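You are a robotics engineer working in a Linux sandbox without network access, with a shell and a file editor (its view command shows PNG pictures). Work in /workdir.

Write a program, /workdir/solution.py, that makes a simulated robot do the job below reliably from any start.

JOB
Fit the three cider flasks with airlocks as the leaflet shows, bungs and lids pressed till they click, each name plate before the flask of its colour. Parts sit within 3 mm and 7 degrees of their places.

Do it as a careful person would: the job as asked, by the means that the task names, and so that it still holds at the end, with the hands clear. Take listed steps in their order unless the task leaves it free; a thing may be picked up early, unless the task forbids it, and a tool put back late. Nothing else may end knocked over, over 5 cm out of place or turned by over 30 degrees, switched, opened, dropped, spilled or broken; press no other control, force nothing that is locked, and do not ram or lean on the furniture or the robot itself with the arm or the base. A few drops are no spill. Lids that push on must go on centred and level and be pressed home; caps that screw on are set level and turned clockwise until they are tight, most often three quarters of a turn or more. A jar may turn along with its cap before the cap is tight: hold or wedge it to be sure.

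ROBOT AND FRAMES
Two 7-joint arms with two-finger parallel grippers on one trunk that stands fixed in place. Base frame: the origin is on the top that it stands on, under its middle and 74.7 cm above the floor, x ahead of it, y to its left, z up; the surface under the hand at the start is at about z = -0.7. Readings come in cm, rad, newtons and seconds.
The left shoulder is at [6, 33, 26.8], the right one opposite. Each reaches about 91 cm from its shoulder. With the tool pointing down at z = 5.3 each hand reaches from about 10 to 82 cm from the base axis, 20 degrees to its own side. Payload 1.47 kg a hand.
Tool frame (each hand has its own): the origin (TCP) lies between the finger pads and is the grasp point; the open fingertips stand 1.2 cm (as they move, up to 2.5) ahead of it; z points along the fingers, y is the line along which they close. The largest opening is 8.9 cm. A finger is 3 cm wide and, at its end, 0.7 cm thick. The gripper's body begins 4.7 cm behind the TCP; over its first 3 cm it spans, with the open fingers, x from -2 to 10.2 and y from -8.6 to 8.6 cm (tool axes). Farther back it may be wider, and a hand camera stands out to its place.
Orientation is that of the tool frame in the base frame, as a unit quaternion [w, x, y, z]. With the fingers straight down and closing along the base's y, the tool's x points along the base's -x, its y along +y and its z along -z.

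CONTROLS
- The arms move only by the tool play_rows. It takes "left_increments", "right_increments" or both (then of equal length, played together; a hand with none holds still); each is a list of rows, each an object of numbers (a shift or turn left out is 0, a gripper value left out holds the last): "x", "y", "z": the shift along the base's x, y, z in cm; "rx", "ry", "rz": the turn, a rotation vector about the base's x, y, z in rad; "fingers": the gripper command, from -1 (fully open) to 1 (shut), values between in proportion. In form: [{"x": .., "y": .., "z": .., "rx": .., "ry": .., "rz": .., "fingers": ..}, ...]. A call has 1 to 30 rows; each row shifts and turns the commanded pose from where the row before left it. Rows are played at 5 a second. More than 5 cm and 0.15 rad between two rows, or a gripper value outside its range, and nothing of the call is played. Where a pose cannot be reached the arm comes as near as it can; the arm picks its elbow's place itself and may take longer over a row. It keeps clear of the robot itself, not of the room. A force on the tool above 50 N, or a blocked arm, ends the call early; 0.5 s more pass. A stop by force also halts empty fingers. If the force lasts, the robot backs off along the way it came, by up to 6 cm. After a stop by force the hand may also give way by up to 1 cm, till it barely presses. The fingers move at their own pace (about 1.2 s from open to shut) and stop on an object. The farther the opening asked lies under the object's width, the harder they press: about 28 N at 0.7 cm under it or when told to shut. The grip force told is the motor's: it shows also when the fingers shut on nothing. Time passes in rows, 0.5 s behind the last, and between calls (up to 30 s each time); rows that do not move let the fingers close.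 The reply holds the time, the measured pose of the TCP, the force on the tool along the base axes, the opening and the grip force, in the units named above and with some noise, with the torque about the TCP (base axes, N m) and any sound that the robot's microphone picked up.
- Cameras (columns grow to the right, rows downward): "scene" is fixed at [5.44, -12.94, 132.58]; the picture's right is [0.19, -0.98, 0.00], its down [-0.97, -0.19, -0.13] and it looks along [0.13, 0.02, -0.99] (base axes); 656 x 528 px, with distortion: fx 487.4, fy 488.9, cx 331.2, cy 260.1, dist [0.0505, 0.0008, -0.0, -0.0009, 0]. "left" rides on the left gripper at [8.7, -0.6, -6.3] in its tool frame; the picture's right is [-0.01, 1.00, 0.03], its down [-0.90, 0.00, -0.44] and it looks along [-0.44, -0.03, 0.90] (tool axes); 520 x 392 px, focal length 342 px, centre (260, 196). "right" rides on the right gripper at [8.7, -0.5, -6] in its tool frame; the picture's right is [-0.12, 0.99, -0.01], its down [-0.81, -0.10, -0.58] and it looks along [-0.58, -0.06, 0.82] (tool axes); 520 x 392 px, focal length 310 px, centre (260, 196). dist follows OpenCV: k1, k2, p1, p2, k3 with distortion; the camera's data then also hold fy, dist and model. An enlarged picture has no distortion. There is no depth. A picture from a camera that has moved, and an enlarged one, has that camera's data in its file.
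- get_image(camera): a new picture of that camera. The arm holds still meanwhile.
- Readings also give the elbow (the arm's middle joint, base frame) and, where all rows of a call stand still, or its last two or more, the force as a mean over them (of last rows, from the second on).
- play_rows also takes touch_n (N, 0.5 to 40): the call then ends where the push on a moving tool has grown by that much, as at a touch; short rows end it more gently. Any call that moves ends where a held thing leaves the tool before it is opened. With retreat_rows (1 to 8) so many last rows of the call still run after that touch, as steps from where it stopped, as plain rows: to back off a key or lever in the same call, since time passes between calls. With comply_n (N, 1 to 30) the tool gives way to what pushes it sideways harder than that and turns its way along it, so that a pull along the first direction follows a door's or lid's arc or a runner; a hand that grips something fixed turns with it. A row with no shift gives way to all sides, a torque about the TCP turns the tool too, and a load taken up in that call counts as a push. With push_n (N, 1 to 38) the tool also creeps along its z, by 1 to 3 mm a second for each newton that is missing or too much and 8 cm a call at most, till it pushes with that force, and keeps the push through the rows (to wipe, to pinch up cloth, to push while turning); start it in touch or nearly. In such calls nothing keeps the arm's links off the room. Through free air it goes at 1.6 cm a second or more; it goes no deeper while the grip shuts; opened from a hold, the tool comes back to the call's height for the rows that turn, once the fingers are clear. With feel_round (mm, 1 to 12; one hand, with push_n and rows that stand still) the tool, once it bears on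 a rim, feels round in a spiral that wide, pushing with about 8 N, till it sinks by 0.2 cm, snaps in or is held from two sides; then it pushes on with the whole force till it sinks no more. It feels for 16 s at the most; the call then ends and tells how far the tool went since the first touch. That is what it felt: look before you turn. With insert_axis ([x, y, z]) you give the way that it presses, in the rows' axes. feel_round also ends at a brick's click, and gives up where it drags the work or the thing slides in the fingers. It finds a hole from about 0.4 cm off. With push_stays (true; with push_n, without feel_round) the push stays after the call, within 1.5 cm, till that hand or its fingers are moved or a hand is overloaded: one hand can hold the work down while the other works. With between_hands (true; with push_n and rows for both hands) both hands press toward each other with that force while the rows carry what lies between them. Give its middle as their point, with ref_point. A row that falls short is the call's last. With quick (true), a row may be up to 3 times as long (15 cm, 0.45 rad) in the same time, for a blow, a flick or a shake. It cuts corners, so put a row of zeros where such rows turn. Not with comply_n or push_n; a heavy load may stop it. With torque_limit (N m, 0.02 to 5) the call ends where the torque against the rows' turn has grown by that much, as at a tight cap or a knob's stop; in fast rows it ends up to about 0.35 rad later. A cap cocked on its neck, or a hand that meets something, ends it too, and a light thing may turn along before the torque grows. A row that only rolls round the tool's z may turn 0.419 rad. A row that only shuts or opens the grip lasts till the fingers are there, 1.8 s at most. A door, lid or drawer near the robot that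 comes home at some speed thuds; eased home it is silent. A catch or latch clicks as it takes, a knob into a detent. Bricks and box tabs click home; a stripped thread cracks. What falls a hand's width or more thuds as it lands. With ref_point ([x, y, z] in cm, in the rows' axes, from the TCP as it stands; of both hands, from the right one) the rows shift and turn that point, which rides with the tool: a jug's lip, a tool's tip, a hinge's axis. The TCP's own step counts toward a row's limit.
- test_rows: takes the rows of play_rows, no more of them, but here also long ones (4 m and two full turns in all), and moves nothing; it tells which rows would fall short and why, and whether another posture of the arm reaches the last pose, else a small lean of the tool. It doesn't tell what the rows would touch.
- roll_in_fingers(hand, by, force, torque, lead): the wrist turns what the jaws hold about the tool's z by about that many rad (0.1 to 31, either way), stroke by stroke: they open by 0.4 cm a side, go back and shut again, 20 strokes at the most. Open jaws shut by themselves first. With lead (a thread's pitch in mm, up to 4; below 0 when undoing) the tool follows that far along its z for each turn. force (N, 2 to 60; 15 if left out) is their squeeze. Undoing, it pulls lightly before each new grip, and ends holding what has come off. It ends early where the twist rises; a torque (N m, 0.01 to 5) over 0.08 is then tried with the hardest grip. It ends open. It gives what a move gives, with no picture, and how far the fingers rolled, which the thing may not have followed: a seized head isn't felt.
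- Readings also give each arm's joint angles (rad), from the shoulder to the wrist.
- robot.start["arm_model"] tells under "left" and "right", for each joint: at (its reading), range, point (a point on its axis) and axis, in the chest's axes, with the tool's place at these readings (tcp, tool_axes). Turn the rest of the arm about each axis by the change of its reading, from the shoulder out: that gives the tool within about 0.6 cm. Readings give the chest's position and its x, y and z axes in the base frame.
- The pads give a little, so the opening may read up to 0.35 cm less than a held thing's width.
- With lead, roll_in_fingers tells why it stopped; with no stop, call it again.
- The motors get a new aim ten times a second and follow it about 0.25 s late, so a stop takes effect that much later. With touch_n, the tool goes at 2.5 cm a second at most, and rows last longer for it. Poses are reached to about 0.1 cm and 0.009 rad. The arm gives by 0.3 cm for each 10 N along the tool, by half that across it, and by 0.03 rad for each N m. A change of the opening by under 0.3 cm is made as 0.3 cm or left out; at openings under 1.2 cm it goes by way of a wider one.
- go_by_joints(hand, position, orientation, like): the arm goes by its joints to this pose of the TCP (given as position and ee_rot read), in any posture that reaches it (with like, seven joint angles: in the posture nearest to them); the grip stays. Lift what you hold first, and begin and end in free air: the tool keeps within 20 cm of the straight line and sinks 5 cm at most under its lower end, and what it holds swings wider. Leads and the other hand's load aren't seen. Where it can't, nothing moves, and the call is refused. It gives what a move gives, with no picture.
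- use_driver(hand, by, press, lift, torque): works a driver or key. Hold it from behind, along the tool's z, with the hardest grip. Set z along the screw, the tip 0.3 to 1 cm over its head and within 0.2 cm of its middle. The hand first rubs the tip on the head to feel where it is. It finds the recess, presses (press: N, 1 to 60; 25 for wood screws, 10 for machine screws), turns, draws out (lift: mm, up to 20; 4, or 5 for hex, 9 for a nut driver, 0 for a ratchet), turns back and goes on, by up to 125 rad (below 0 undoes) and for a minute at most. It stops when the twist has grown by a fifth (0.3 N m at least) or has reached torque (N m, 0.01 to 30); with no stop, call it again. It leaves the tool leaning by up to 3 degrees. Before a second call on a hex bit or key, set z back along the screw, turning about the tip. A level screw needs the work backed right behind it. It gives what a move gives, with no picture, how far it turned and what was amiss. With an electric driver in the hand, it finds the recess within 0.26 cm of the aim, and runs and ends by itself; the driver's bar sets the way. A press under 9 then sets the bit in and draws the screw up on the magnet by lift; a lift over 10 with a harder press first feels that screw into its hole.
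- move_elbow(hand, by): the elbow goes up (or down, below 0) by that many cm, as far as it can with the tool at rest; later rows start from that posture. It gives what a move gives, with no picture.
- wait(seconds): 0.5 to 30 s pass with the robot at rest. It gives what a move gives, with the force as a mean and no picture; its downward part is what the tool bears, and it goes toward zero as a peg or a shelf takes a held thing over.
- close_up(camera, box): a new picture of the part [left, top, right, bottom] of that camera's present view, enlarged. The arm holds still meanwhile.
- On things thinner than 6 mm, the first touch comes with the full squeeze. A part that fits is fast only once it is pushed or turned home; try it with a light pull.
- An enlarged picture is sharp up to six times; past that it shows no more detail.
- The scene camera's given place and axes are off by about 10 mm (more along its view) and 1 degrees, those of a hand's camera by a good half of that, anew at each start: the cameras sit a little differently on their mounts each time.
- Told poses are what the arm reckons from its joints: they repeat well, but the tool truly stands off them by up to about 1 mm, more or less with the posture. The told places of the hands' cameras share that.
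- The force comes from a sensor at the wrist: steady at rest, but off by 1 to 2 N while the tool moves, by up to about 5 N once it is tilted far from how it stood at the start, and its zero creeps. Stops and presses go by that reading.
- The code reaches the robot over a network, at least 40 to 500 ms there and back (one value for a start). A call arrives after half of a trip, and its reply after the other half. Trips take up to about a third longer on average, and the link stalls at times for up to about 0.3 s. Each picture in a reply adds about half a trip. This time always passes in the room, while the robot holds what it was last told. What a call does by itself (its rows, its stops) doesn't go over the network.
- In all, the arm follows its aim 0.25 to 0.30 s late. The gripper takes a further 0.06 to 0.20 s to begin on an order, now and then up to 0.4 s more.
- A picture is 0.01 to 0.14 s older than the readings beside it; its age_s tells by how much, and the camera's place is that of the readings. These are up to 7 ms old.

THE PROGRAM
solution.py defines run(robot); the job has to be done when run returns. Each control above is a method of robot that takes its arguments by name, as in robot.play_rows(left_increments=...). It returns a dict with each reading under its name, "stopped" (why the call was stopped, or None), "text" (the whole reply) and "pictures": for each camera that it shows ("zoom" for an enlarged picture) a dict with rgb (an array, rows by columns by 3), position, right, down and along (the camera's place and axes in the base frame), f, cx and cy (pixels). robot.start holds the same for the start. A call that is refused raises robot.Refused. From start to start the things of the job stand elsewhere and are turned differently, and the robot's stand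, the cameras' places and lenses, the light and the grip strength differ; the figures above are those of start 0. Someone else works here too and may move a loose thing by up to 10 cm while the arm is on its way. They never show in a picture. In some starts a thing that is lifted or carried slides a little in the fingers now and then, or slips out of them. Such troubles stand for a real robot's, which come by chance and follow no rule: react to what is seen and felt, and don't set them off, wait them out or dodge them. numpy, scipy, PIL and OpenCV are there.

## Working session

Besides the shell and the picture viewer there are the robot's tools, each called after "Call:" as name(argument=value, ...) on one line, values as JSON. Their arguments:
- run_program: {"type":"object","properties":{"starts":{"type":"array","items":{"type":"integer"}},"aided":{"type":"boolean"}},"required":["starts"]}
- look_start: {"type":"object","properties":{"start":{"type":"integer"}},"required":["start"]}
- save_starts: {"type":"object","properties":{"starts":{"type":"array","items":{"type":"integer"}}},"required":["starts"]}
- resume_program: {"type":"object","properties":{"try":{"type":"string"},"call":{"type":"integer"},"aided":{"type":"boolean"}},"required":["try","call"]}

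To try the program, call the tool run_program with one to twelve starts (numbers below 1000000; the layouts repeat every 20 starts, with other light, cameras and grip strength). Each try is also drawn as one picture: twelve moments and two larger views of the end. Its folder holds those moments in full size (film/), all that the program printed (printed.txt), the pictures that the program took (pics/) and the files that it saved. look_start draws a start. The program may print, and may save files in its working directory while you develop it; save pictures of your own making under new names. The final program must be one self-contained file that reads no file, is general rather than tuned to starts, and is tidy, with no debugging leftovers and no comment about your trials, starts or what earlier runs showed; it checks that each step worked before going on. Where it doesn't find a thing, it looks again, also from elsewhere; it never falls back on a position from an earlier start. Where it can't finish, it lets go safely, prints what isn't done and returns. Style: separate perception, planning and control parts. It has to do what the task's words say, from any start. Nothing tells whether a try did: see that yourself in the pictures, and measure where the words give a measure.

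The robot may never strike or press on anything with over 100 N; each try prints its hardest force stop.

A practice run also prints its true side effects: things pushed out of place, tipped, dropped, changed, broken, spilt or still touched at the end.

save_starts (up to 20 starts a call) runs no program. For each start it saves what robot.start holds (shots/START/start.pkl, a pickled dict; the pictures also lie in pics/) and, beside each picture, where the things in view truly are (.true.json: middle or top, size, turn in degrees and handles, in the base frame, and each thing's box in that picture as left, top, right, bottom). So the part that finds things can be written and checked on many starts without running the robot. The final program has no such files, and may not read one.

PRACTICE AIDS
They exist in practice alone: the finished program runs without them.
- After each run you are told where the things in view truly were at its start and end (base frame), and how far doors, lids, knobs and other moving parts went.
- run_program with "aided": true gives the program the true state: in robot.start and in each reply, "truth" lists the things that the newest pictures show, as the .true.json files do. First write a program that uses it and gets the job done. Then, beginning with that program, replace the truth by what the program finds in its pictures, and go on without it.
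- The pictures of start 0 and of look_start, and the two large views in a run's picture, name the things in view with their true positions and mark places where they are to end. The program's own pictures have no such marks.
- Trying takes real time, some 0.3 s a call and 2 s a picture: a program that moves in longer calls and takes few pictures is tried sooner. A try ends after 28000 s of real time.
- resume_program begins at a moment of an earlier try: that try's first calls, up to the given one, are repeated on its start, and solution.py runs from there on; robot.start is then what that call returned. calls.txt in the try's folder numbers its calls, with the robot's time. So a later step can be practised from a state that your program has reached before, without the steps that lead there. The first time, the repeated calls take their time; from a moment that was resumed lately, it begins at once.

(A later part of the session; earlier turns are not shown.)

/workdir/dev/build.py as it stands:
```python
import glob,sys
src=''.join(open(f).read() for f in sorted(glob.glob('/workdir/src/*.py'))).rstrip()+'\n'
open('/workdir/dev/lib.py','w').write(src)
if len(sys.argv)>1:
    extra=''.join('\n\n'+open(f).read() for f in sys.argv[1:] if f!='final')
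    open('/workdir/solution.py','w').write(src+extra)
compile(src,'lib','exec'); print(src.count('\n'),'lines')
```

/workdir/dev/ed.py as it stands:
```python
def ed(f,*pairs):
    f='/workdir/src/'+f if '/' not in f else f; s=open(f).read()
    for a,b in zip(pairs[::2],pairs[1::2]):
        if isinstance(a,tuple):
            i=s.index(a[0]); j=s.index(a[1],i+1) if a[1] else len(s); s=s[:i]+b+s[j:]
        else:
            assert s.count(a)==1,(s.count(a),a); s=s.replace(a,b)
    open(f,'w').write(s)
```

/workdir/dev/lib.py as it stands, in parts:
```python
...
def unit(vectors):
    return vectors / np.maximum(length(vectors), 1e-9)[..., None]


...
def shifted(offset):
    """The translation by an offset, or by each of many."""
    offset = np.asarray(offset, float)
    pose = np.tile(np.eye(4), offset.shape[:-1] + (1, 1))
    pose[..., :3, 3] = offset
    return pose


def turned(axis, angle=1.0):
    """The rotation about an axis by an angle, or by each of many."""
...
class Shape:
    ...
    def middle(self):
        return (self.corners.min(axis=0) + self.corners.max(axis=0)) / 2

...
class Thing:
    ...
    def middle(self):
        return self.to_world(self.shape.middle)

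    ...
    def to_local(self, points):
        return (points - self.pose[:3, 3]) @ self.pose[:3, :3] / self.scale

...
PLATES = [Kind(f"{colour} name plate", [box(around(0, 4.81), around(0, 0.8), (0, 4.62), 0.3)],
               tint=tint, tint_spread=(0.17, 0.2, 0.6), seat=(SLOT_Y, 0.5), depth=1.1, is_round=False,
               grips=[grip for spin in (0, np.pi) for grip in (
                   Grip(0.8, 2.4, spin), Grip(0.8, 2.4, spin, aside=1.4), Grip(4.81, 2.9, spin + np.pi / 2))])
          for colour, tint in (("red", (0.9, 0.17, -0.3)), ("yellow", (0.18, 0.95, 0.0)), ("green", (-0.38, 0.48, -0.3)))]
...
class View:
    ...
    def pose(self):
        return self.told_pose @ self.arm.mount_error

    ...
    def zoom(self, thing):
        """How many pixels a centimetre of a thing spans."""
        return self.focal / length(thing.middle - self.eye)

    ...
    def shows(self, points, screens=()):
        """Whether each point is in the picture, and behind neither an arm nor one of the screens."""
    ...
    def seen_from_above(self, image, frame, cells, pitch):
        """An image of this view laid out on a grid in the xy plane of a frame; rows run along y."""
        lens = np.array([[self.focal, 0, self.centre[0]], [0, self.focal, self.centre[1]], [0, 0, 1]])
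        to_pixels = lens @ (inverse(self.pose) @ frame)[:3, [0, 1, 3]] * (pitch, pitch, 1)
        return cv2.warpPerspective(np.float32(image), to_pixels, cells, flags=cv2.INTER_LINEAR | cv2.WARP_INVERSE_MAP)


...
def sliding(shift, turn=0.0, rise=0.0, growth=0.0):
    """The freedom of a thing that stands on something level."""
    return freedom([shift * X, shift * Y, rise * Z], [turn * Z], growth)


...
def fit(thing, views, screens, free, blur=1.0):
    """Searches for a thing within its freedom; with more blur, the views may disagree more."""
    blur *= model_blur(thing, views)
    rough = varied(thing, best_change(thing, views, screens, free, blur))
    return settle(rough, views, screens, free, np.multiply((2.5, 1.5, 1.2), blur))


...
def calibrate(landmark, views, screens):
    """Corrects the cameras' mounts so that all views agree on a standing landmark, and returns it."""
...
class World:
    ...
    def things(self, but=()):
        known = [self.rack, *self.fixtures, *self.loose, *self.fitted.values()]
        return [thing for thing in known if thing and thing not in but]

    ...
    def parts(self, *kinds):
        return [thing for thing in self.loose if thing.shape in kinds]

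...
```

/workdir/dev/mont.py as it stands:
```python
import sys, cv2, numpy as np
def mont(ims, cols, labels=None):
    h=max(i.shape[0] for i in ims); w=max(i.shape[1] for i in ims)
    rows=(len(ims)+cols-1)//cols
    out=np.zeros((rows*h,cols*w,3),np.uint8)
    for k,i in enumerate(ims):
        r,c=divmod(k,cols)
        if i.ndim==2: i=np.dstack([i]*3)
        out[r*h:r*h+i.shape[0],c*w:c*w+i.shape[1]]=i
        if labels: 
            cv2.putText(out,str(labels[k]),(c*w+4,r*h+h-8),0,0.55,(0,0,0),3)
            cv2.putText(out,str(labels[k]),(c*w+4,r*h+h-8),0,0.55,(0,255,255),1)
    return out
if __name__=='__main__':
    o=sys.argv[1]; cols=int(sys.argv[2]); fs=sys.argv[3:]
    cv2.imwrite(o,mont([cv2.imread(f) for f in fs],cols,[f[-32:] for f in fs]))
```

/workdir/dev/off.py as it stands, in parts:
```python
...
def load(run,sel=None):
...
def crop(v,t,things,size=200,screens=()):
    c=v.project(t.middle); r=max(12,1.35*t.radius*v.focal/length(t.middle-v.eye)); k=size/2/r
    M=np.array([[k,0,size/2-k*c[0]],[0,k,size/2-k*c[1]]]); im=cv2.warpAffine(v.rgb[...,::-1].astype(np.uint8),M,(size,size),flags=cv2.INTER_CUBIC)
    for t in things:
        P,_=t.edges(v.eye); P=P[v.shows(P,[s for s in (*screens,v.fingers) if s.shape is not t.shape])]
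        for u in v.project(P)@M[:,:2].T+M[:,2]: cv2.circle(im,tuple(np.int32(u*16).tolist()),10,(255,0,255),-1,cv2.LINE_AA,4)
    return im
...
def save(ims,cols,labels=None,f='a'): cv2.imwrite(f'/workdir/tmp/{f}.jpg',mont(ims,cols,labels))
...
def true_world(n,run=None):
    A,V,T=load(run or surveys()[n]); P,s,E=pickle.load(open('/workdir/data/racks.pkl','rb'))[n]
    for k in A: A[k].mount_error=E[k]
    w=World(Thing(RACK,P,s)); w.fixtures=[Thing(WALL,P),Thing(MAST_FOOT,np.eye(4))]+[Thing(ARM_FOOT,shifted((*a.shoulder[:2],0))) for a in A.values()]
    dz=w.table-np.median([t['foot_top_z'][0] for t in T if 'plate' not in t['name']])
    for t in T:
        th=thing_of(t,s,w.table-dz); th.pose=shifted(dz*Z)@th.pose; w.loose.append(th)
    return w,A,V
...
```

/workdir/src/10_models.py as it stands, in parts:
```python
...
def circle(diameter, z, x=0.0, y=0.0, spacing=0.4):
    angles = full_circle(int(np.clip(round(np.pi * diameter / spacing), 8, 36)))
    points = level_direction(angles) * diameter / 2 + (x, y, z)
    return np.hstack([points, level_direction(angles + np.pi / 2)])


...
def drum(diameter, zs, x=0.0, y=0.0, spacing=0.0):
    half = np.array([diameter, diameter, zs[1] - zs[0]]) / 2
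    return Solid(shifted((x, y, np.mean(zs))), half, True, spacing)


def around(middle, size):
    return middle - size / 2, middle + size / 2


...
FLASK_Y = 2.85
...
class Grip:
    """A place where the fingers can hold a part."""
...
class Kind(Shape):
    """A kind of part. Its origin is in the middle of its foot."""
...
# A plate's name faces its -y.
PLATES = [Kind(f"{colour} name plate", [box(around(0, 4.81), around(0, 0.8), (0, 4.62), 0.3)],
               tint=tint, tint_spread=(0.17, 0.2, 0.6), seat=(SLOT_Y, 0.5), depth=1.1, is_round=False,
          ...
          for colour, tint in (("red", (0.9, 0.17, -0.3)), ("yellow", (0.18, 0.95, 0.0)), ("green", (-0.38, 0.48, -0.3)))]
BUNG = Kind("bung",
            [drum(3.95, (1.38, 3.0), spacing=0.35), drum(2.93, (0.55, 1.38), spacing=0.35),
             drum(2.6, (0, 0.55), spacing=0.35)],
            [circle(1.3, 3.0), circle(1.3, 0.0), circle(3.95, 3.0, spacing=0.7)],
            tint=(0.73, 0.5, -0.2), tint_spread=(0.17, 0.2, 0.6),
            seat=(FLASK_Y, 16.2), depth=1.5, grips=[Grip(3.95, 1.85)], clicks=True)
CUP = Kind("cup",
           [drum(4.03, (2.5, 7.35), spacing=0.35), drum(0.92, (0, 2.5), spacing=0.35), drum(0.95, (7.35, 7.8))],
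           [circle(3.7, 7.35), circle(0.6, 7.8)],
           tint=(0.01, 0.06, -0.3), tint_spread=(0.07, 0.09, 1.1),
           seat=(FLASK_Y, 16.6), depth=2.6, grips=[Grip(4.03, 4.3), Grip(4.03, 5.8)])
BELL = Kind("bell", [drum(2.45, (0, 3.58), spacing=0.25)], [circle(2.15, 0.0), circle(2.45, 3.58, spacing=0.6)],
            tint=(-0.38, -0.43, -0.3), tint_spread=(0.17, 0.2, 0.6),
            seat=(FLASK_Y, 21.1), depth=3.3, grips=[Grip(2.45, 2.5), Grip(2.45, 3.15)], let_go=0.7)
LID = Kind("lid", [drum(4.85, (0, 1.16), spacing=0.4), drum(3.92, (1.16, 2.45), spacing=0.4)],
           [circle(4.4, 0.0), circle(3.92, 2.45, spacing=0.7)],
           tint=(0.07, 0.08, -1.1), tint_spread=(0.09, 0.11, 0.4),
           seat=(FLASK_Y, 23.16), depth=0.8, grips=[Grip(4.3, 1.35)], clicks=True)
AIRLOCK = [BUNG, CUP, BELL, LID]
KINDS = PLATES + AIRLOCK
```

View /workdir/start0/pics/000_scene.png

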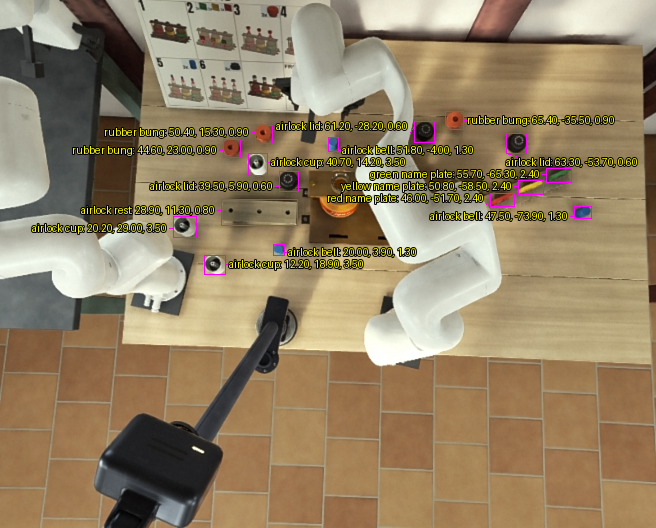

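```bash
cd /workdir && python - <<'E'
import sys; sys.path.insert(0,'dev')
from ed import ed
ed('10_models.py',
"around(0, 4.81), around(0, 0.8), (0, 4.62), 0.3)","around(0, 4.81), around(0, 0.83), (0, 4.6), 0.3)",
('BUNG = Kind("bung"','AIRLOCK = ['),'''BUNG = Kind("bung",
            [drum(4.1, (1.46, 3.03), spacing=0.35), drum(2.93, (0.55, 1.46), spacing=0.35),
             drum(2.7, (0, 0.55), spacing=0.35)],
            [circle(1.42, 3.03), circle(1.42, 0.0), circle(4.1, 3.03, spacing=0.7)],
            tint=(0.73, 0.5, -0.2), tint_spread=(0.17, 0.2, 0.6),
            seat=(FLASK_Y, 16.2), depth=1.5, grips=[Grip(4.05, 1.85)], clicks=True)
CUP = Kind("cup",
           [drum(4.22, (2.78, 7.35), spacing=0.35), drum(0.92, (0, 2.78), spacing=0.35), drum(0.95, (7.35, 7.83))],
           [circle(3.71, 7.35), circle(0.67, 7.83)],
           tint=(0.01, 0.06, -0.3), tint_spread=(0.07, 0.09, 1.1),
           seat=(FLASK_Y, 16.6), depth=2.6, grips=[Grip(4.15, 4.3), Grip(4.15, 5.8)])
BELL = Kind("bell", [drum(2.47, (0, 3.58), spacing=0.25)], [circle(2.15, 0.0), circle(2.47, 3.58, spacing=0.6)],
            tint=(-0.38, -0.43, -0.3), tint_spread=(0.17, 0.2, 0.6),
            seat=(FLASK_Y, 21.1), depth=3.3, grips=[Grip(2.47, 2.5), Grip(2.47, 3.15)], let_go=0.7)
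LID = Kind("lid", [drum(4.82, (0, 1.25), spacing=0.4), drum(4.0, (1.25, 2.36), spacing=0.4)],
           [circle(4.4, 0.0), circle(4.0, 2.36, spacing=0.7)],
           tint=(0.07, 0.08, -1.1), tint_spread=(0.09, 0.11, 0.4),
           seat=(FLASK_Y, 23.16), depth=0.8, grips=[Grip(4.3, 1.35)], clicks=True)
''')
E
python dev/build.py && python tmp/t.py; cat dev/dims.py
```

```text
1589 lines
[ 35.4  -22.92  -0.32] 0.9683455708345592 [array([-0.51, -0.42,  0.08, -0.92, -0.06, -0.34]), array([ 0.15,  0.17, -0.24, -0.14,  0.01,  0.13])]
red  0 | e[-0.07 -0.05  0.14] s0.67 a2/1 D[ 0.02  0.03 -0.03] | e[-0.36 -0.11  0.74] s0.62 a16/1 | e[-0.05 -0.01  0.06] s0.70 a0/0
yell 1 | e[-0.13 -0.09  0.08] s0.58 a6/0 D[ 0.08  0.12 -0.13] | e[-0.47 -0.17  0.87] s0.67 a14/4 | e[-0.03  0.01  0.06] s0.74 a0/0
gree 2 | e[-0.03  0.02 -0.78] s0.65 a8/0 D[-0.02  0.02  0.03] | e[-0.18 -0.14 -0.11] s0.67 a8/1 | e[-0.01 -0.03 -0.04] s0.71 a1/0
bung 0 | e[ 0.07 -0.2   0.13] s0.53 a2/0 D[-0.03  0.06 -0.04] | e[ 0.12 -0.25  0.23] s0.62 a2/0 | e[ 0.1  -0.28  0.52] s0.62 a2/0
bung 1 | e[ 0.05 -0.13  0.01] s0.51 a1/0 D[-0.01  0.04  0.01] | e[-0.03 -0.2   0.11] s0.60 a2/0 | e[-0.07 -0.16 -0.02] s0.64 a1/0
bung 2 | e[-0.04 -0.12 -0.02] s0.54 a1/0 D[-0.03 -0.05  0.02] | e[-0.01 -0.04  0.  ] s0.60 a1/0 | e[-0.09 -0.07  0.15] s0.57 a2/0
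cup 0 | e[-0.09  0.16 -0.1 ] s0.57 a1/1 D[0.03 0.03 0.02] | e[-0.09  0.22  0.02] s0.61 a2/1 | e[ 0.07 -0.05  0.29] s0.77 a0/0
cup 1 | e[-0.06  0.22 -0.19] s0.60 a1/1 D[ 0.02 -0.09  0.01] | e[-0.02  0.25 -0.17] s0.61 a1/0 | e[ 0.01 -0.09 -0.09] s0.79 a0/0
cup 2 | e[-0.13  0.03 -0.11] s0.54 a0/0 D[ 0.05 -0.01  0.09] | e[0.33 0.07 0.54] s0.45 a9/0 | e[-0.03  0.02 -0.  ] s0.76 a0/0
bell 0 | e[ 0.02  0.06 -0.12] s0.64 a2/0 D[-0.02  0.06  0.12] | e[-0.    0.1  -0.01] s0.53 a6/0 | e[0.1  0.05 0.34] s0.67 a1/0
bell 1 | e[-0.25 -0.   -0.3 ] s0.60 a4/1 D[-0.01  0.03  0.06] | e[-0.22  0.02 -0.39] s0.38 a4/0 | e[0.22 0.   0.17] s0.64 a1/0
bell 2 | e[-0.26  0.11 -0.35] s0.66 a3/0 D[0.02 0.01 0.12] | e[-0.39  0.15 -0.52] s0.44 a3/0 | e[0.28 0.03 0.34] s0.67 a2/0
lid 0 | e[ 0.09 -0.15  0.3 ] s0.60 a1/1 D[ 0.04  0.08 -0.01] | e[-0.05 -0.06  0.32] s0.64 a2/1 | e[ 0.02 -0.05  0.21] s0.65 a0/0
lid 1 | e[ 0.09 -0.06  0.02] s0.63 a1/0 D[ 0.04 -0.02  0.  ] | e[0.04 0.   0.01] s0.64 a1/0 | e[ 0.    0.05 -0.33] s0.59 a0/0
lid 2 | e[ 0.   -0.11  0.02] s0.68 a1/1 D[-0.02  0.02  0.07] | e[-0.05 -0.07 -0.05] s0.68 a3/3 | e[-0.02 -0.02 -0.08] s0.60 a0/0
from off import *
w,_,_=true_world(18); A,V,T=load('/workdir/runs/015_start98'); w.loose=[]
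w.rack=calibrate(w.rack,V[2::3],()); S=w.rack.scale
MK={'bung':(lambda p:Shape('b',[drum(p[0],(p[1],p[2]),spacing=.35),drum(p[4],(0,p[1]),spacing=.35)],[circle(p[3],p[2]),circle(p[0],p[2],spacing=.7)]),[4.1,1.5,3.05,1.3,2.9]),
'cup':(lambda p:Shape('c',[drum(p[0],(p[1],p[2]),spacing=.35),drum(1,(0,p[1]),spacing=.35)],[circle(p[3],p[2]),circle(p[4],p[5])]),[4.15,2.6,7.4,3.8,.6,7.85]),
'bell':(lambda p:Shape('c',[drum(p[0],(p[2],p[1]),spacing=.25)],[circle(p[0],p[1],spacing=.6)]),[2.5,3.6,0]),
'lid':(lambda p:Shape('c',[drum(p[0],(p[4],p[1]),spacing=.4),drum(p[2],(p[1],p[3]),spacing=.4)],[circle(p[2],p[3],spacing=.7)]),[4.95,1.16,4.1,2.45,0]),
'plate':(lambda p:Shape('c',[box(around(0,p[0]),around(0,p[1]),(0,p[2]),.3)]),[4.8,.8,4.6])}
OBS={k:[] for k in MK}; j=0
for kinds in (PLATES,[BUNG]*3,[CUP]*3,[BELL]*3,[LID]*3):
    for i,k in enumerate(kinds):
        s=w.seat(k,i)
        for m,v in enumerate(V[j:j+3]):
            tr=min([t for t in v.truth if NAMES.get(t['name']) is k],key=lambda t:length(t['centre']-s.middle))
            h=replace(s,pose=shifted(tr['centre']-s.middle)@s.pose)
            if m==2: print(k.name[:4],(h.middle-s.middle),end=' ')
            if tr['tilt']<=1: OBS[k.name.split()[-1]].append((rack_offset(v,w,[h])@h.pose,v,[t for t in w.screens() if t.shape is not CUP or k is BELL],m))
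        j+=3; w.fitted[k,i]=s
print()
ims=[]
for name,(mk,p) in MK.items():
    p=np.array(p,float); O=OBS[name]; off=np.zeros((len(O),3))
    for it in range(3):
        off=[settle(Thing(mk(p),P,S),[v],sc,freedom(.03*np.eye(3)),(4,3,2)).pose[:3,3]-P[:3,3] for P,v,sc,m in O]
        f=lambda p:np.mean([support(Thing(mk(p),shifted(o)@P,S),[v],sc) for o,(P,v,sc,m) in zip(off,O)])
        for i in range(len(p)):
            c=[p+d*np.eye(len(p))[i] for d in (-.1,-.04,-.015,0,.015,.04,.1)]; p=max(c,key=f)
    print(name,p,round(f(p),3),np.mean(off,0))
    for q in (0,-1):
        P,v,sc,m=O[q]; t=Thing(mk(p),shifted(off[q])@P,S); v.rgb=255*(v.rgb/255)**.6; ims.append(crop(v,t,[t],300,sc))
save(ims,5)
```

```bash
cd /workdir && cat > tmp/t2.py <<'E'
import sys; sys.path.insert(0,'/workdir/dev')
from off import *
ims=[];lab=[]
for n in (0,2,5):
    w,A,V=true_world(n)
    for i in (2,3,6,7): ims.append(crop(V[i],w.rack,[],330)); lab.append(f'{n}/{i}')
save(ims,4,lab)
E
python tmp/t2.py
```

```text
(no output)
```

View /workdir/tmp/a.jpg

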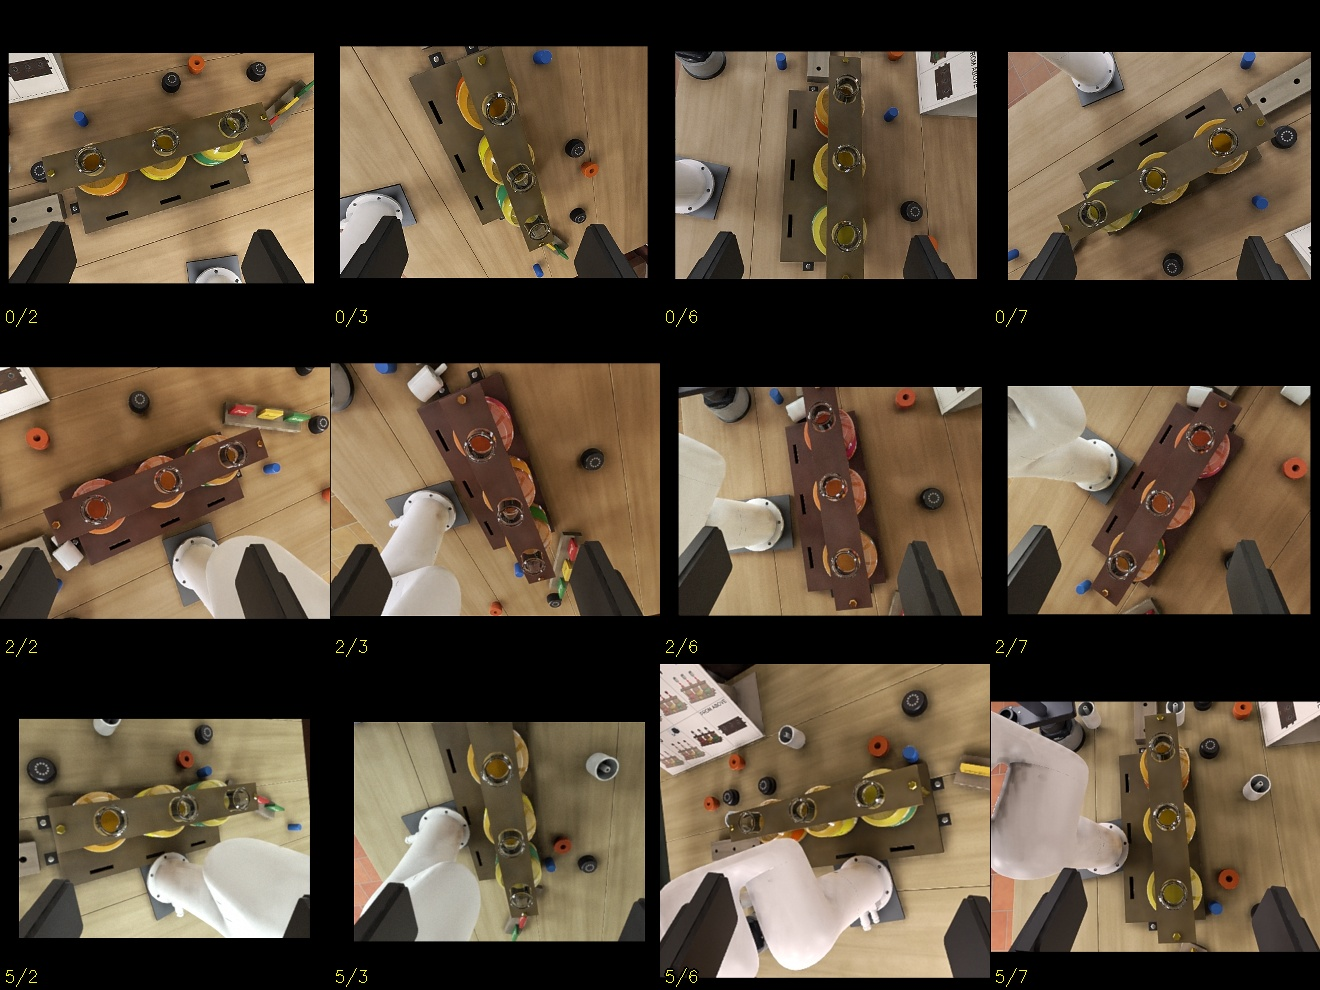

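```bash
cd /workdir && cat dev/show.py; python - <<'E'
import pickle
L=pickle.load(open('runs/009_start18/log.pkl','rb'))
print([(i,l['tag']) for i,l in enumerate(L['log'])])
E
python dev/show.py runs/009_start18 'plate' 3 0.8
```

```text
import sys,pickle,cv2,re; sys.path.insert(0,'/workdir/dev')
from mont import mont
L=pickle.load(open(sys.argv[1]+'/log.pkl','rb'))['log']; k=float(sys.argv[4]) if len(sys.argv)>4 else 1
S=[(i,l) for i,l in enumerate(L) if re.search(sys.argv[2],l['tag'])]
cv2.imwrite('/workdir/tmp/a.jpg',mont([cv2.resize(l['pic']['rgb'][...,::-1],None,fx=k,fy=k,interpolation=cv2.INTER_AREA) for i,l in S],int(sys.argv[3]),[f"{i} {l['tag']}" for i,l in S]))
[(0, 'rack'), (1, 'rack'), (2, 'rack'), (3, 'rack'), (4, 'rack'), (5, 'rack'), (6, 'grip'), (7, 'fing'), (8, 'grip'), (9, 'fing'), (10, 'grip'), (11, 'fing'), (12, 'grip'), (13, 'fing'), (14, 'bung_above'), (15, 'bung_held'), (16, 'bung_side'), (17, 'bung_side'), (18, 'bung_under'), (19, 'lid_above'), (20, 'lid_held'), (21, 'lid_side'), (22, 'lid_side'), (23, 'lid_under'), (24, 'plate_above'), (25, 'plate_held'), (26, 'plate_side'), (27, 'plate_side'), (28, 'plate_under'), (29, 'bell_above'), (30, 'bell_held'), (31, 'bell_side'), (32, 'bell_side'), (33, 'bell_under'), (34, 'cup_above'), (35, 'cup_held'), (36, 'cup_side'), (37, 'cup_side'), (38, 'cup_under')]
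```

View /workdir/tmp/a.jpg

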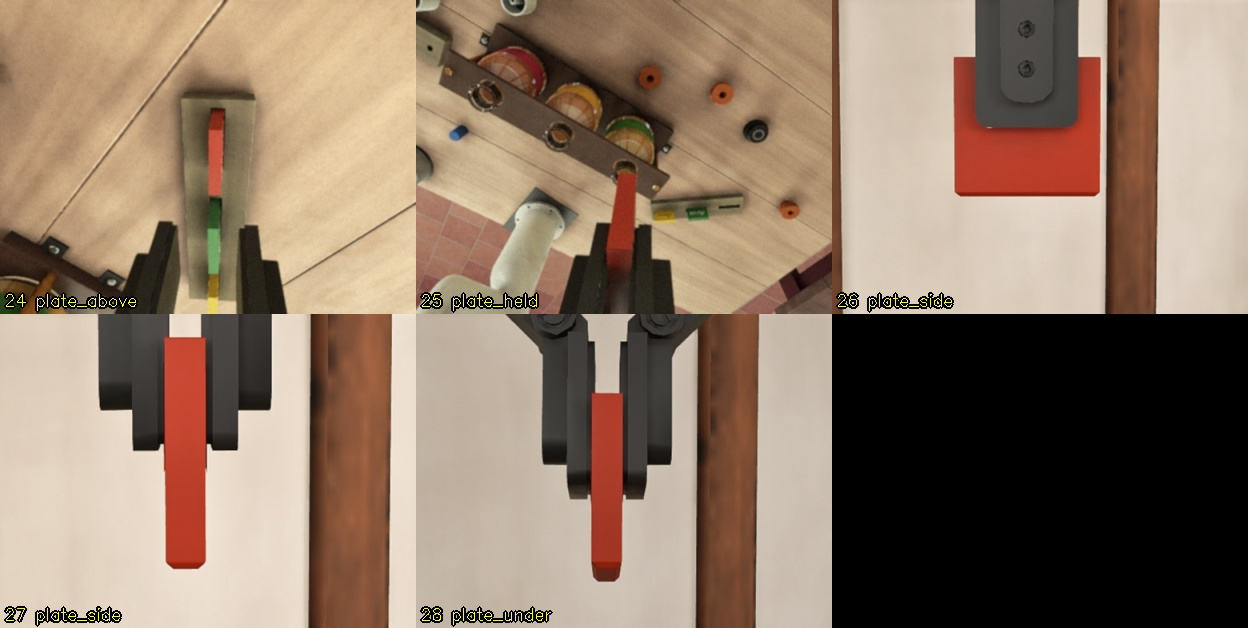

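```bash
cd /workdir && cat > tmp/t2.py <<'E'
import sys; sys.path.insert(0,'/workdir/dev')
from off import *
ims=[];lab=[]
def face(p,v):
    s=np.sign(p.to_local(v.eye)[1]); P=p.pose@turned(Z,np.pi*(s>0))
    fr=P@shifted(p.scale*np.array([-2.8,-.415,5.1]))@turned(X,-np.pi/2)
    return v.seen_from_above(v.rgb,fr,(112,112),.05*p.scale)
for n in range(0,20):
    w,A,V=true_world(n)
    for p in w.parts(*PLATES):
      for sg in (-1,1):
        q=lambda v:sg*unit(v.eye-p.middle)@p.pose[:3,1]*v.zoom(p)*v.shows(p.middle[None]+Z*.5,[t for t in w.things(but=[p])]+[v.fingers])[0]
        v=max(V,key=q)
        if q(v)>2.0 and len(ims)<72:
            p2=fit(p,[v],w.things(),sliding(.3,.02)); ims.append(np.uint8(face(p2,v)[...,::-1]).copy()); lab.append(f'{n} {sg} {q(v):.1f}')
w,_,_=true_world(18); A,V,T=load('runs/015_start98'); w.loose=[]
w.rack=calibrate(w.rack,V[2::3],())
for i in range(3): ims.append(np.uint8(face(w.seat(PLATES[i],i),V[3*i+2])[...,::-1]).copy()); lab.append('')
save(ims,11,lab)
E
python tmp/t2.py
```

```text
(no output)
```

View /workdir/tmp/a.jpg

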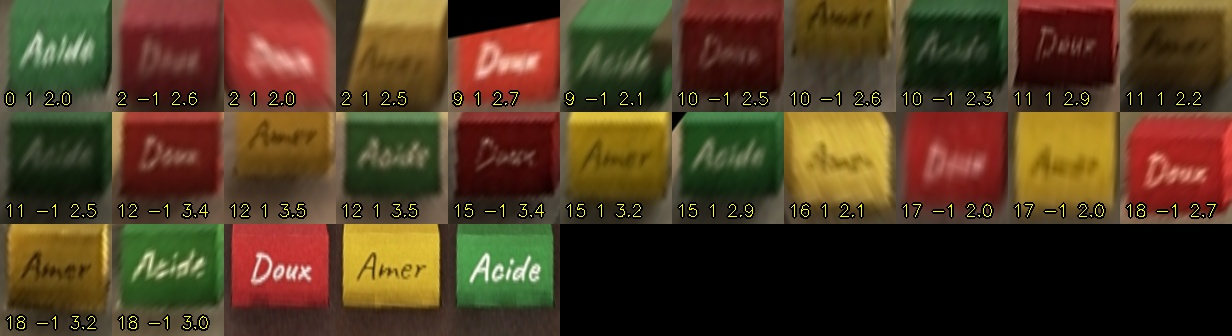

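```bash
cd /workdir && cat > tmp/t2.py <<'E'
import sys; sys.path.insert(0,'/workdir/dev')
from off import *
ims=[];lab=[]
def face(p,v):
    s=np.sign(p.to_local(v.eye)[1]); P=p.pose@turned(Z,np.pi*(s>0))
    fr=P@shifted(p.scale*np.array([-2.8,-.415,5.1]))@turned(X,-np.pi/2)
    return v.seen_from_above(v.rgb,fr,(112,112),.05*p.scale)
def do(n,w,V):
    for p in w.parts(*PLATES):
      o=[]
      for sg in (-1,1):
        q=lambda v:sg*unit(v.eye-p.middle)@p.pose[:3,1]*v.zoom(p)*v.shows(p.middle[None]+Z*.5,[t for t in w.things(but=[p])]+[v.fingers])[0]
        v=max(V,key=q)
        if q(v)>0.9:
            p2=fit(p,[v],w.things(),sliding(.3,.02)); o.append((np.uint8(face(p2,v)[...,::-1]).copy(),f'{n} {sg} {q(v):.1f}'))
      if len(o)==2:
        for a,b in o: ims.append(a); lab.append(b)
for n in range(0,20):
    w,A,V=true_world(n); do(n,w,V)
save(ims,10,lab)
E
python tmp/t2.py; ls runs/00[4-7]*/pics | head -80
```

```text
runs/004_start39/pics:
000_left.json
000_left.png
000_right.json
000_right.png
000_scene.json
000_scene.png
017_scene.json
017_scene.png
018_left.json
018_left.png
019_zoom.json
019_zoom.png
020_zoom.json
020_zoom.png

runs/005_start18/pics:
000_left.json
000_left.png
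000_right.json
000_right.png
000_scene.json
000_scene.png
008_right.json
008_right.png
010_right.json
010_right.png
011_scene.json
011_scene.png
014_right.json
014_right.png
015_scene.json
015_scene.png
019_right.json
019_right.png
020_scene.json
020_scene.png
025_right.json
025_right.png
026_scene.json
026_scene.png
034_zoom.json
034_zoom.png
036_zoom.json
036_zoom.png
039_zoom.json
039_zoom.png
040_right.json
040_right.png
044_zoom.json
044_zoom.png
046_zoom.json
046_zoom.png
048_zoom.json
048_zoom.png
050_right.json
050_right.png

runs/006_start18/pics:
000_left.json
000_left.png
000_right.json
000_right.png
000_scene.json
000_scene.png

runs/007_start18/pics:
000_left.json
000_left.png
000_right.json
000_right.png
000_scene.json
000_scene.png
045_right.json
045_right.png
047_right.json
047_right.png
048_scene.json
048_scene.png
051_right.json
```

View /workdir/tmp/a.jpg

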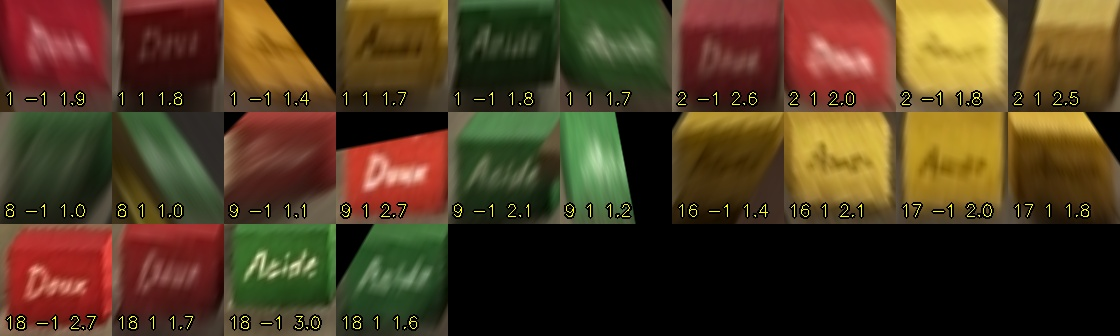

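```bash
cd /workdir; cut -c1-200 runs/015_start98/printed.txt | sed -n 1,140p | grep -v "lift:\|ease:" | cut -c1-170
```

```text
red name plate 0 right tilt 0 call 2
  # joints off 5 right [-0.71 -0.03 -0.    1.67 -0.    1.5  -1.55] [-0.31 -0.03 -0.39  1.67 -0.01  1.5  -1.54] None
   down: t 24.0 d [-0.06 -0.04 -0.02] F [ 0.  -0.4 -0.1] w 6.27 g 0.1 | None | []
   grip: t 26.9 d [-0.04 -0.02  0.01] F [-0.2  0.2  0.3] w 4.64 g 16.8 | None | []
   touch: t 41.4 d [ 0.08 -0.02  0.77] F [ 0.9 -0.6 -0.4] w 4.64 g 16.7 | stopped in row 8 (right hand): the force on the tool changed by as much as was asked; the comman
   step: t 42.5 d [ 0.09 -0.06  0.65] F [ 0.  -0.8  0.4] w 4.64 g 16.3 | None | []
   step: t 43.6 d [ 0.11 -0.05  0.45] F [ 0.2  0.  -0.1] w 4.64 g 16.4 | None | []
   step: t 44.7 d [ 0.1  -0.07  0.25] F [ 0.2  0.1 -0.1] w 4.64 g 16.4 | None | []
   step: t 45.9 d [ 0.12 -0.03  0.02] F [-0.1  0.   0.1] w 4.64 g 17.0 | None | []
   step: t 46.9 d [ 0.12 -0.05 -0.12] F [-0.2 -0.2  1.5] w 4.64 g 17.0 | None | []
   step: t 48.1 d [ 0.13 -0.01 -0.14] F [-1.7 -0.8  7.7] w 4.64 g 17.0 | None | []
   step: t 49.1 d [ 0.14 -0.01 -0.15] F [-1.8 -2.1 10.6] w 4.64 g 16.7 | None | []
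   open: t 52.5 d [ 0.07 -0.07 -0.31] F [0.  0.  0.3] w 6.24 g 0.2 | None | []
yellow name plate 1 right tilt 0 call 29
   down: t 67.9 d [-0.01 -0.03 -0.04] F [-0.1 -0.4  0.1] w 6.24 g 0.1 | None | []
   grip: t 70.4 d [-0.02  0.   -0.05] F [0.  0.1 0. ] w 4.64 g 16.8 | None | []
   touch: t 87.1 d [ 0.23 -0.    0.77] F [-0.4 -0.9  0.6] w 4.64 g 16.7 | stopped in row 8 (right hand): the force on the tool changed by as much as was asked; the comman
   feel: t 90.4 d [ 0.3  -0.05 -0.3 ] F [ 0.2 -0.2  0.9] w 4.64 g 16.9 | stopped in row 10 (right hand): it sank and bears again, or is held from two sides; the commanded
   open: t 93.7 d [ 0.32 -0.05 -0.3 ] F [-0.1 -0.2  0.2] w 6.24 g 0.0 | None | []
green name plate 2 right tilt 0 call 48
   down: t 109.0 d [ 0.04 -0.02  0.04] F [-0.3  0.1  0.2] w 6.24 g 0.0 | None | []
   grip: t 111.5 d [ 0.04 -0.03  0.07] F [ 0.  -0.1  0.2] w 4.64 g 17.2 | None | []
   touch: t 129.6 d [ 0.12 -0.07  0.94] F [ 0.  -0.8  0. ] w 4.64 g 16.8 | stopped in row 8 (right hand): the force on the tool changed by as much as was asked; the comma
   step: t 130.8 d [ 0.13 -0.06  0.95] F [-1.7 -3.3  5.3] w 4.64 g 16.7 | None | []
   step: t 131.9 d [ 0.18 -0.1   0.89] F [-1.3 -2.9  7.9] w 4.64 g 16.6 | None | []
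   step: t 133.0 d [ 0.25 -0.14  0.83] F [-2.2 -5.1 11.7] w 4.64 g 17.0 | None | []
   open: t 136.8 d [ 0.09 -0.11  0.68] F [-0.3 -0.3  0.1] w 6.24 g 0.0 | None | []
bung 0 right tilt 0 call 69
   down: t 151.3 d [-0.01  0.02 -0.01] F [ 0.  -0.1  0.1] w 5.47 g 0.0 | None | []
   grip: t 154.1 d [-0.02  0.01  0.04] F [1.3 0.7 2.3] w 3.47 g 28.1 | None | []
   touch: t 167.9 d [-0.01 -0.02  0.77] F [ 0.5 -2.5 -0.4] w 3.87 g 28.3 | stopped in row 9 (right hand): the force on the tool changed by as much as was asked; the comma
   step: t 169.0 d [ 0.01 -0.03  0.75] F [-0.2 -1.4  1.9] w 3.87 g 28.0 | None | []
   step: t 170.2 d [ 0.07 -0.05  0.69] F [ 0.3 -3.9  5.1] w 3.87 g 27.8 | None | []
   step: t 171.3 d [ 0.09 -0.09  0.61] F [-1.4 -5.2  7.4] w 3.87 g 27.5 | None | []
   step: t 172.4 d [ 0.04 -0.1   0.04] F [ 0.7 -3.1  0.6] w 3.87 g 28.4 | None | []
   step: t 173.5 d [ 0.06 -0.1  -0.  ] F [ 0.3 -3.7  4.2] w 3.87 g 28.0 | None | []
   step: t 174.7 d [ 0.07 -0.1  -0.  ] F [-0.8 -4.7  6.7] w 3.87 g 27.7 | None | []
   step: t 175.8 d [ 0.08 -0.1  -0.01] F [-2.9 -6.  10.9] w 3.87 g 27.9 | None | []
   step: t 176.9 d [ 0.09 -0.1  -0.01] F [-4.4 -7.4 14.7] w 3.87 g 28.2 | None | []
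   open: t 180.6 d [ 0.11 -0.09  0.03] F [-0.1 -0.1 -0.1] w 5.41 g 0.1 | None | []
bung 1 right tilt 0 call 95
   down: t 194.7 d [0.03 0.01 0.01] F [0.1 0.1 0.2] w 5.41 g 0.0 | None | []
   grip: t 196.6 d [0.04 0.01 0.08] F [-0.1 -0.1  1.2] w 3.47 g 28.4 | None | []
   touch: t 209.7 d [0.23 0.01 0.81] F [-0.5 -0.3 -0.1] w 3.87 g 28.5 | stopped in row 10 (right hand): the force on the tool changed by as much as was asked; the command
   feel: t 212.9 d [ 0.11 -0.07 -0.11] F [0.1 0.4 0.4] w 3.87 g 28.2 | stopped in row 10 (right hand): it sank and bears again, or is held from two sides; the commanded p
   open: t 216.1 d [ 0.11 -0.07 -0.12] F [-0.2 -0.2  0.2] w 5.41 g 0.0 | None | []
bung 2 right tilt 0 call 114
   down: t 229.3 d [-0.04  0.08 -0.01] F [0.  0.  0.1] w 5.41 g 0.0 | None | []
   grip: t 231.2 d [0.   0.05 0.07] F [ 0.2 -0.4  1.5] w 3.55 g 27.7 | None | []
   touch: t 244.5 d [ 0.01 -0.01  0.87] F [ 0.2 -0.2 -0.2] w 4.00 g 27.8 | stopped in row 9 (right hand): the force on the tool changed by as much as was asked; the comma
   push: t 247.0 d [ 0.1  -0.14 -0.02] F [-1.9 -4.2  9.3] w 4.00 g 27.8 | None | []
   push: t 249.6 d [ 0.12 -0.14 -0.04] F [-7.8 -4.1 19.5] w 4.00 g 28.5 | None | []
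   push: t 252.0 d [ 0.2  -0.06 -0.61] F [-15.8  -2.6  36.1] w 4.00 g 28.2 | None | ['heard']
   open: t 256.1 d [ 0.2  -0.08 -0.57] F [ 0.  -0.1  0.2] w 5.41 g 0.0 | None | []
cup 0 left tilt 0 call 135
   down: t 276.0 d [ 0.01 -0.01 -0.01] F [-0.1 -0.1 -0.4] w 5.47 g 0.1 | None | []
   grip: t 278.1 d [0.03 0.01 0.04] F [-0.3 -0.3  0.1] w 3.92 g 20.8 | None | []
   touch: t 291.7 d [ 0.01 -0.01  1.27] F [ 0.3 -1.4 -0.3] w 3.92 g 20.2 | stopped in row 13 (left hand): the force on the tool changed by as much as was asked; the comma
   step: t 292.9 d [ 0.   -0.01  1.16] F [ 0.  -0.8 -0.3] w 3.92 g 20.3 | None | []
   step: t 294.0 d [ 0.03 -0.    0.96] F [ 0.  -0.6 -0.2] w 3.92 g 19.7 | None | []
   step: t 295.1 d [ 0.01 -0.02  0.69] F [-0.3 -0.9 -0.6] w 3.92 g 20.7 | None | []
   step: t 296.3 d [-0.01 -0.01  0.58] F [ 0.3 -2.2  0.7] w 3.92 g 19.8 | None | []
   step: t 297.5 d [ 0.04 -0.    0.3 ] F [ 0.  -1.8  0.8] w 3.92 g 20.3 | None | []
   step: t 298.6 d [ 0.04 -0.01  0.16] F [-0.4 -0.6  0.2] w 3.92 g 20.4 | None | []
   step: t 299.7 d [ 0.   -0.01 -0.05] F [-0.1 -2.   0.1] w 3.92 g 20.3 | None | []
   step: t 300.9 d [ 0.03 -0.03 -0.08] F [-0.5 -0.1  2.6] w 3.92 g 20.3 | None | []
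   open: t 304.1 d [ 0.    0.04 -0.19] F [-0.1 -0.1 -0.3] w 5.52 g 0.1 | None | []
cup 1 left tilt 0 call 163
   down: t 318.3 d [ 0.    0.03 -0.03] F [-0.1 -0.4 -0.2] w 5.52 g 0.1 | None | []
   grip: t 320.2 d [ 0.    0.04 -0.01] F [-0.1 -0.3  0.2] w 3.87 g 22.5 | None | []
   touch: t 334.2 d [ 0.11 -0.12  1.11] F [-1.1 -1.2 -1.6] w 3.87 g 22.2 | stopped in row 13 (left hand): the force on the tool changed by as much as was asked; the comma
   feel: t 353.4 d [-0.03 -0.17 -0.34] F [-1.3  0.3  7.8] w 3.92 g 17.7 | None | ['the left tool went since the first touch']
   open: t 357.2 d [ 0.02 -0.15 -0.34] F [-0.1 -0.1 -0.3] w 5.44 g 0.0 | None | []
cup 2 right tilt 0 call 182
  # joints off 184 left [-1.4 -0.1  0.   1.   0.   1.9  0. ] [-1.17 -0.11 -0.18  1.   -0.04  1.9   0.02] None
  # joints off 185 right [-0.35  0.   -0.05  1.23 -0.01  1.76 -0.04] [-0.74  0.01  0.35  1.23 -0.01  1.76 -0.04] None
   down: t 379.0 d [ 0.03 -0.03  0.05] F [0.3 0.2 0.1] w 5.41 g 0.0 | None | []
   grip: t 381.5 d [ 0.03 -0.05  0.05] F [0.  0.2 0.4] w 3.92 g 20.5 | None | []
   touch: t 395.6 d [ 0.05 -0.07  1.96] F [ 0.2  0.  -0.2] w 3.92 g 19.9 | stopped in row 10 (right hand): the force on the tool changed by as much as was asked; the comm
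   push: t 398.1 d [ 0.01 -0.08  0.22] F [ 0.8 -3.2  2.6] w 3.87 g 20.3 | None | []
   push: t 400.7 d [ 0.15 -0.09 -0.58] F [-3.8 -3.6 17.7] w 3.92 g 21.0 | None | []
   push: t 403.2 d [ 0.35 -0.08 -1.97] F [-10.5  -2.6  36.7] w 3.92 g 21.8 | None | []
   open: t 407.1 d [ 0.35 -0.08 -1.93] F [ 0.3  0.  -0.1] w 5.52 g 0.0 | None | []
bell 0 right tilt 15 call 206
   down: t 421.4 d [-0.09 -0.03 -0.01] F [ 0.3 -0.2 -0.2] w 4.00 g 0.0 | None | []
   grip: t 423.8 d [-0.1  -0.05 -0.04] F [ 0.1 -0.2  0.2] w 2.40 g 22.1 | None | []
   touch: t 440.3 d [-0.03  0.18 -0.01] F [ 0.  -0.2 -0.3] w 2.40 g 21.9 | None | []
   open: t 443.5 d [-0.03  0.18  0.  ] F [ 0.2  0.  -0.3] w 4.00 g 0.0 | None | []
bell 1 right tilt 0 call 224
   down: t 456.2 d [ 0.01 -0.04 -0.05] F [-0.2 -0.2  0.2] w 4.00 g 0.1 | None | []
   grip: t 458.7 d [ 0.01 -0.02 -0.03] F [-0.1 -0.1  0.4] w 2.40 g 21.8 | None | []
   touch: t 474.0 d [ 0.25 -0.01  0.01] F [-0.1  0.   0.1] w 2.40 g 22.0 | None | []
   open: t 477.3 d [ 0.26 -0.01  0.03] F [-0.2 -0.3  0.3] w 3.92 g 0.0 | None | []
bell 2 right tilt 0 call 242
   down: t 490.3 d [-0.02 -0.05 -0.02] F [-0.2 -0.2  0. ] w 3.92 g 0.1 | None | []
   grip: t 492.5 d [-0.02 -0.05 -0.  ] F [-0.3 -0.2  0.2] w 2.40 g 21.6 | None | []
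   touch: t 507.7 d [ 0.02  0.04 -0.04] F [-0.2 -0.2 -0.1] w 2.40 g 21.5 | None | []
   open: t 511.0 d [ 0.02  0.04 -0.02] F [0.  0.  0.2] w 3.92 g 0.1 | None | []
lid 0 left tilt 0 call 260
   down: t 531.4 d [-0.04 -0.1   0.01] F [-0.1  0.  -0.8] w 5.44 g 0.1 | None | []
   grip: t 533.1 d [-0.07 -0.08 -0.01] F [ 0.   0.1 -0.4] w 4.08 g 27.4 | None | []
   touch: t 547.3 d [ 0.02 -0.03  0.22] F [0.1 0.  0. ] w 4.08 g 27.0 | stopped in row 11 (left hand): the force on the tool changed by as much as was asked; the commande
   step: t 548.3 d [ 0.04 -0.06  0.22] F [-0.1  0.4  2.5] w 4.08 g 27.1 | None | []
   step: t 549.5 d [ 0.04 -0.06  0.21] F [0.  0.4 4.8] w 4.08 g 26.9 | None | []
   step: t 550.5 d [ 0.06 -0.11  0.21] F [-0.3  0.7  7.2] w 4.08 g 26.9 | None | []
   step: t 551.6 d [ 0.07 -0.16  0.21] F [-1.   1.7 10.5] w 4.08 g 27.3 | None | []
   step: t 552.7 d [ 0.08 -0.15  0.2 ] F [-1.9  1.2 13. ] w 4.08 g 26.8 | None | []
   step: t 553.9 d [ 0.08 -0.17  0.19] F [-1.8  2.2 15.5] w 4.08 g 26.9 | None | []
   step: t 555.0 d [ 0.09 -0.2   0.18] F [-1.7  2.5 17. ] w 4.08 g 26.8 | None | []
   step: t 556.1 d [ 0.17 -0.25  0.16] F [-1.   1.3 19.1] w 4.08 g 27.1 | None | []
   open: t 559.8 d [ 0.11 -0.22  0.2 ] F [ 0.3  0.  -0.7] w 5.41 g 0.1 | None | []
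lid 1 left tilt 0 call 288
   down: t 571.5 d [0.02 0.   0.04] F [-0.3  0.1 -0.5] w 5.41 g 0.1 | None | []
   grip: t 573.2 d [ 0.02 -0.01  0.07] F [-0.4 -0.2 -0.3] w 4.16 g 26.9 | None | []
```

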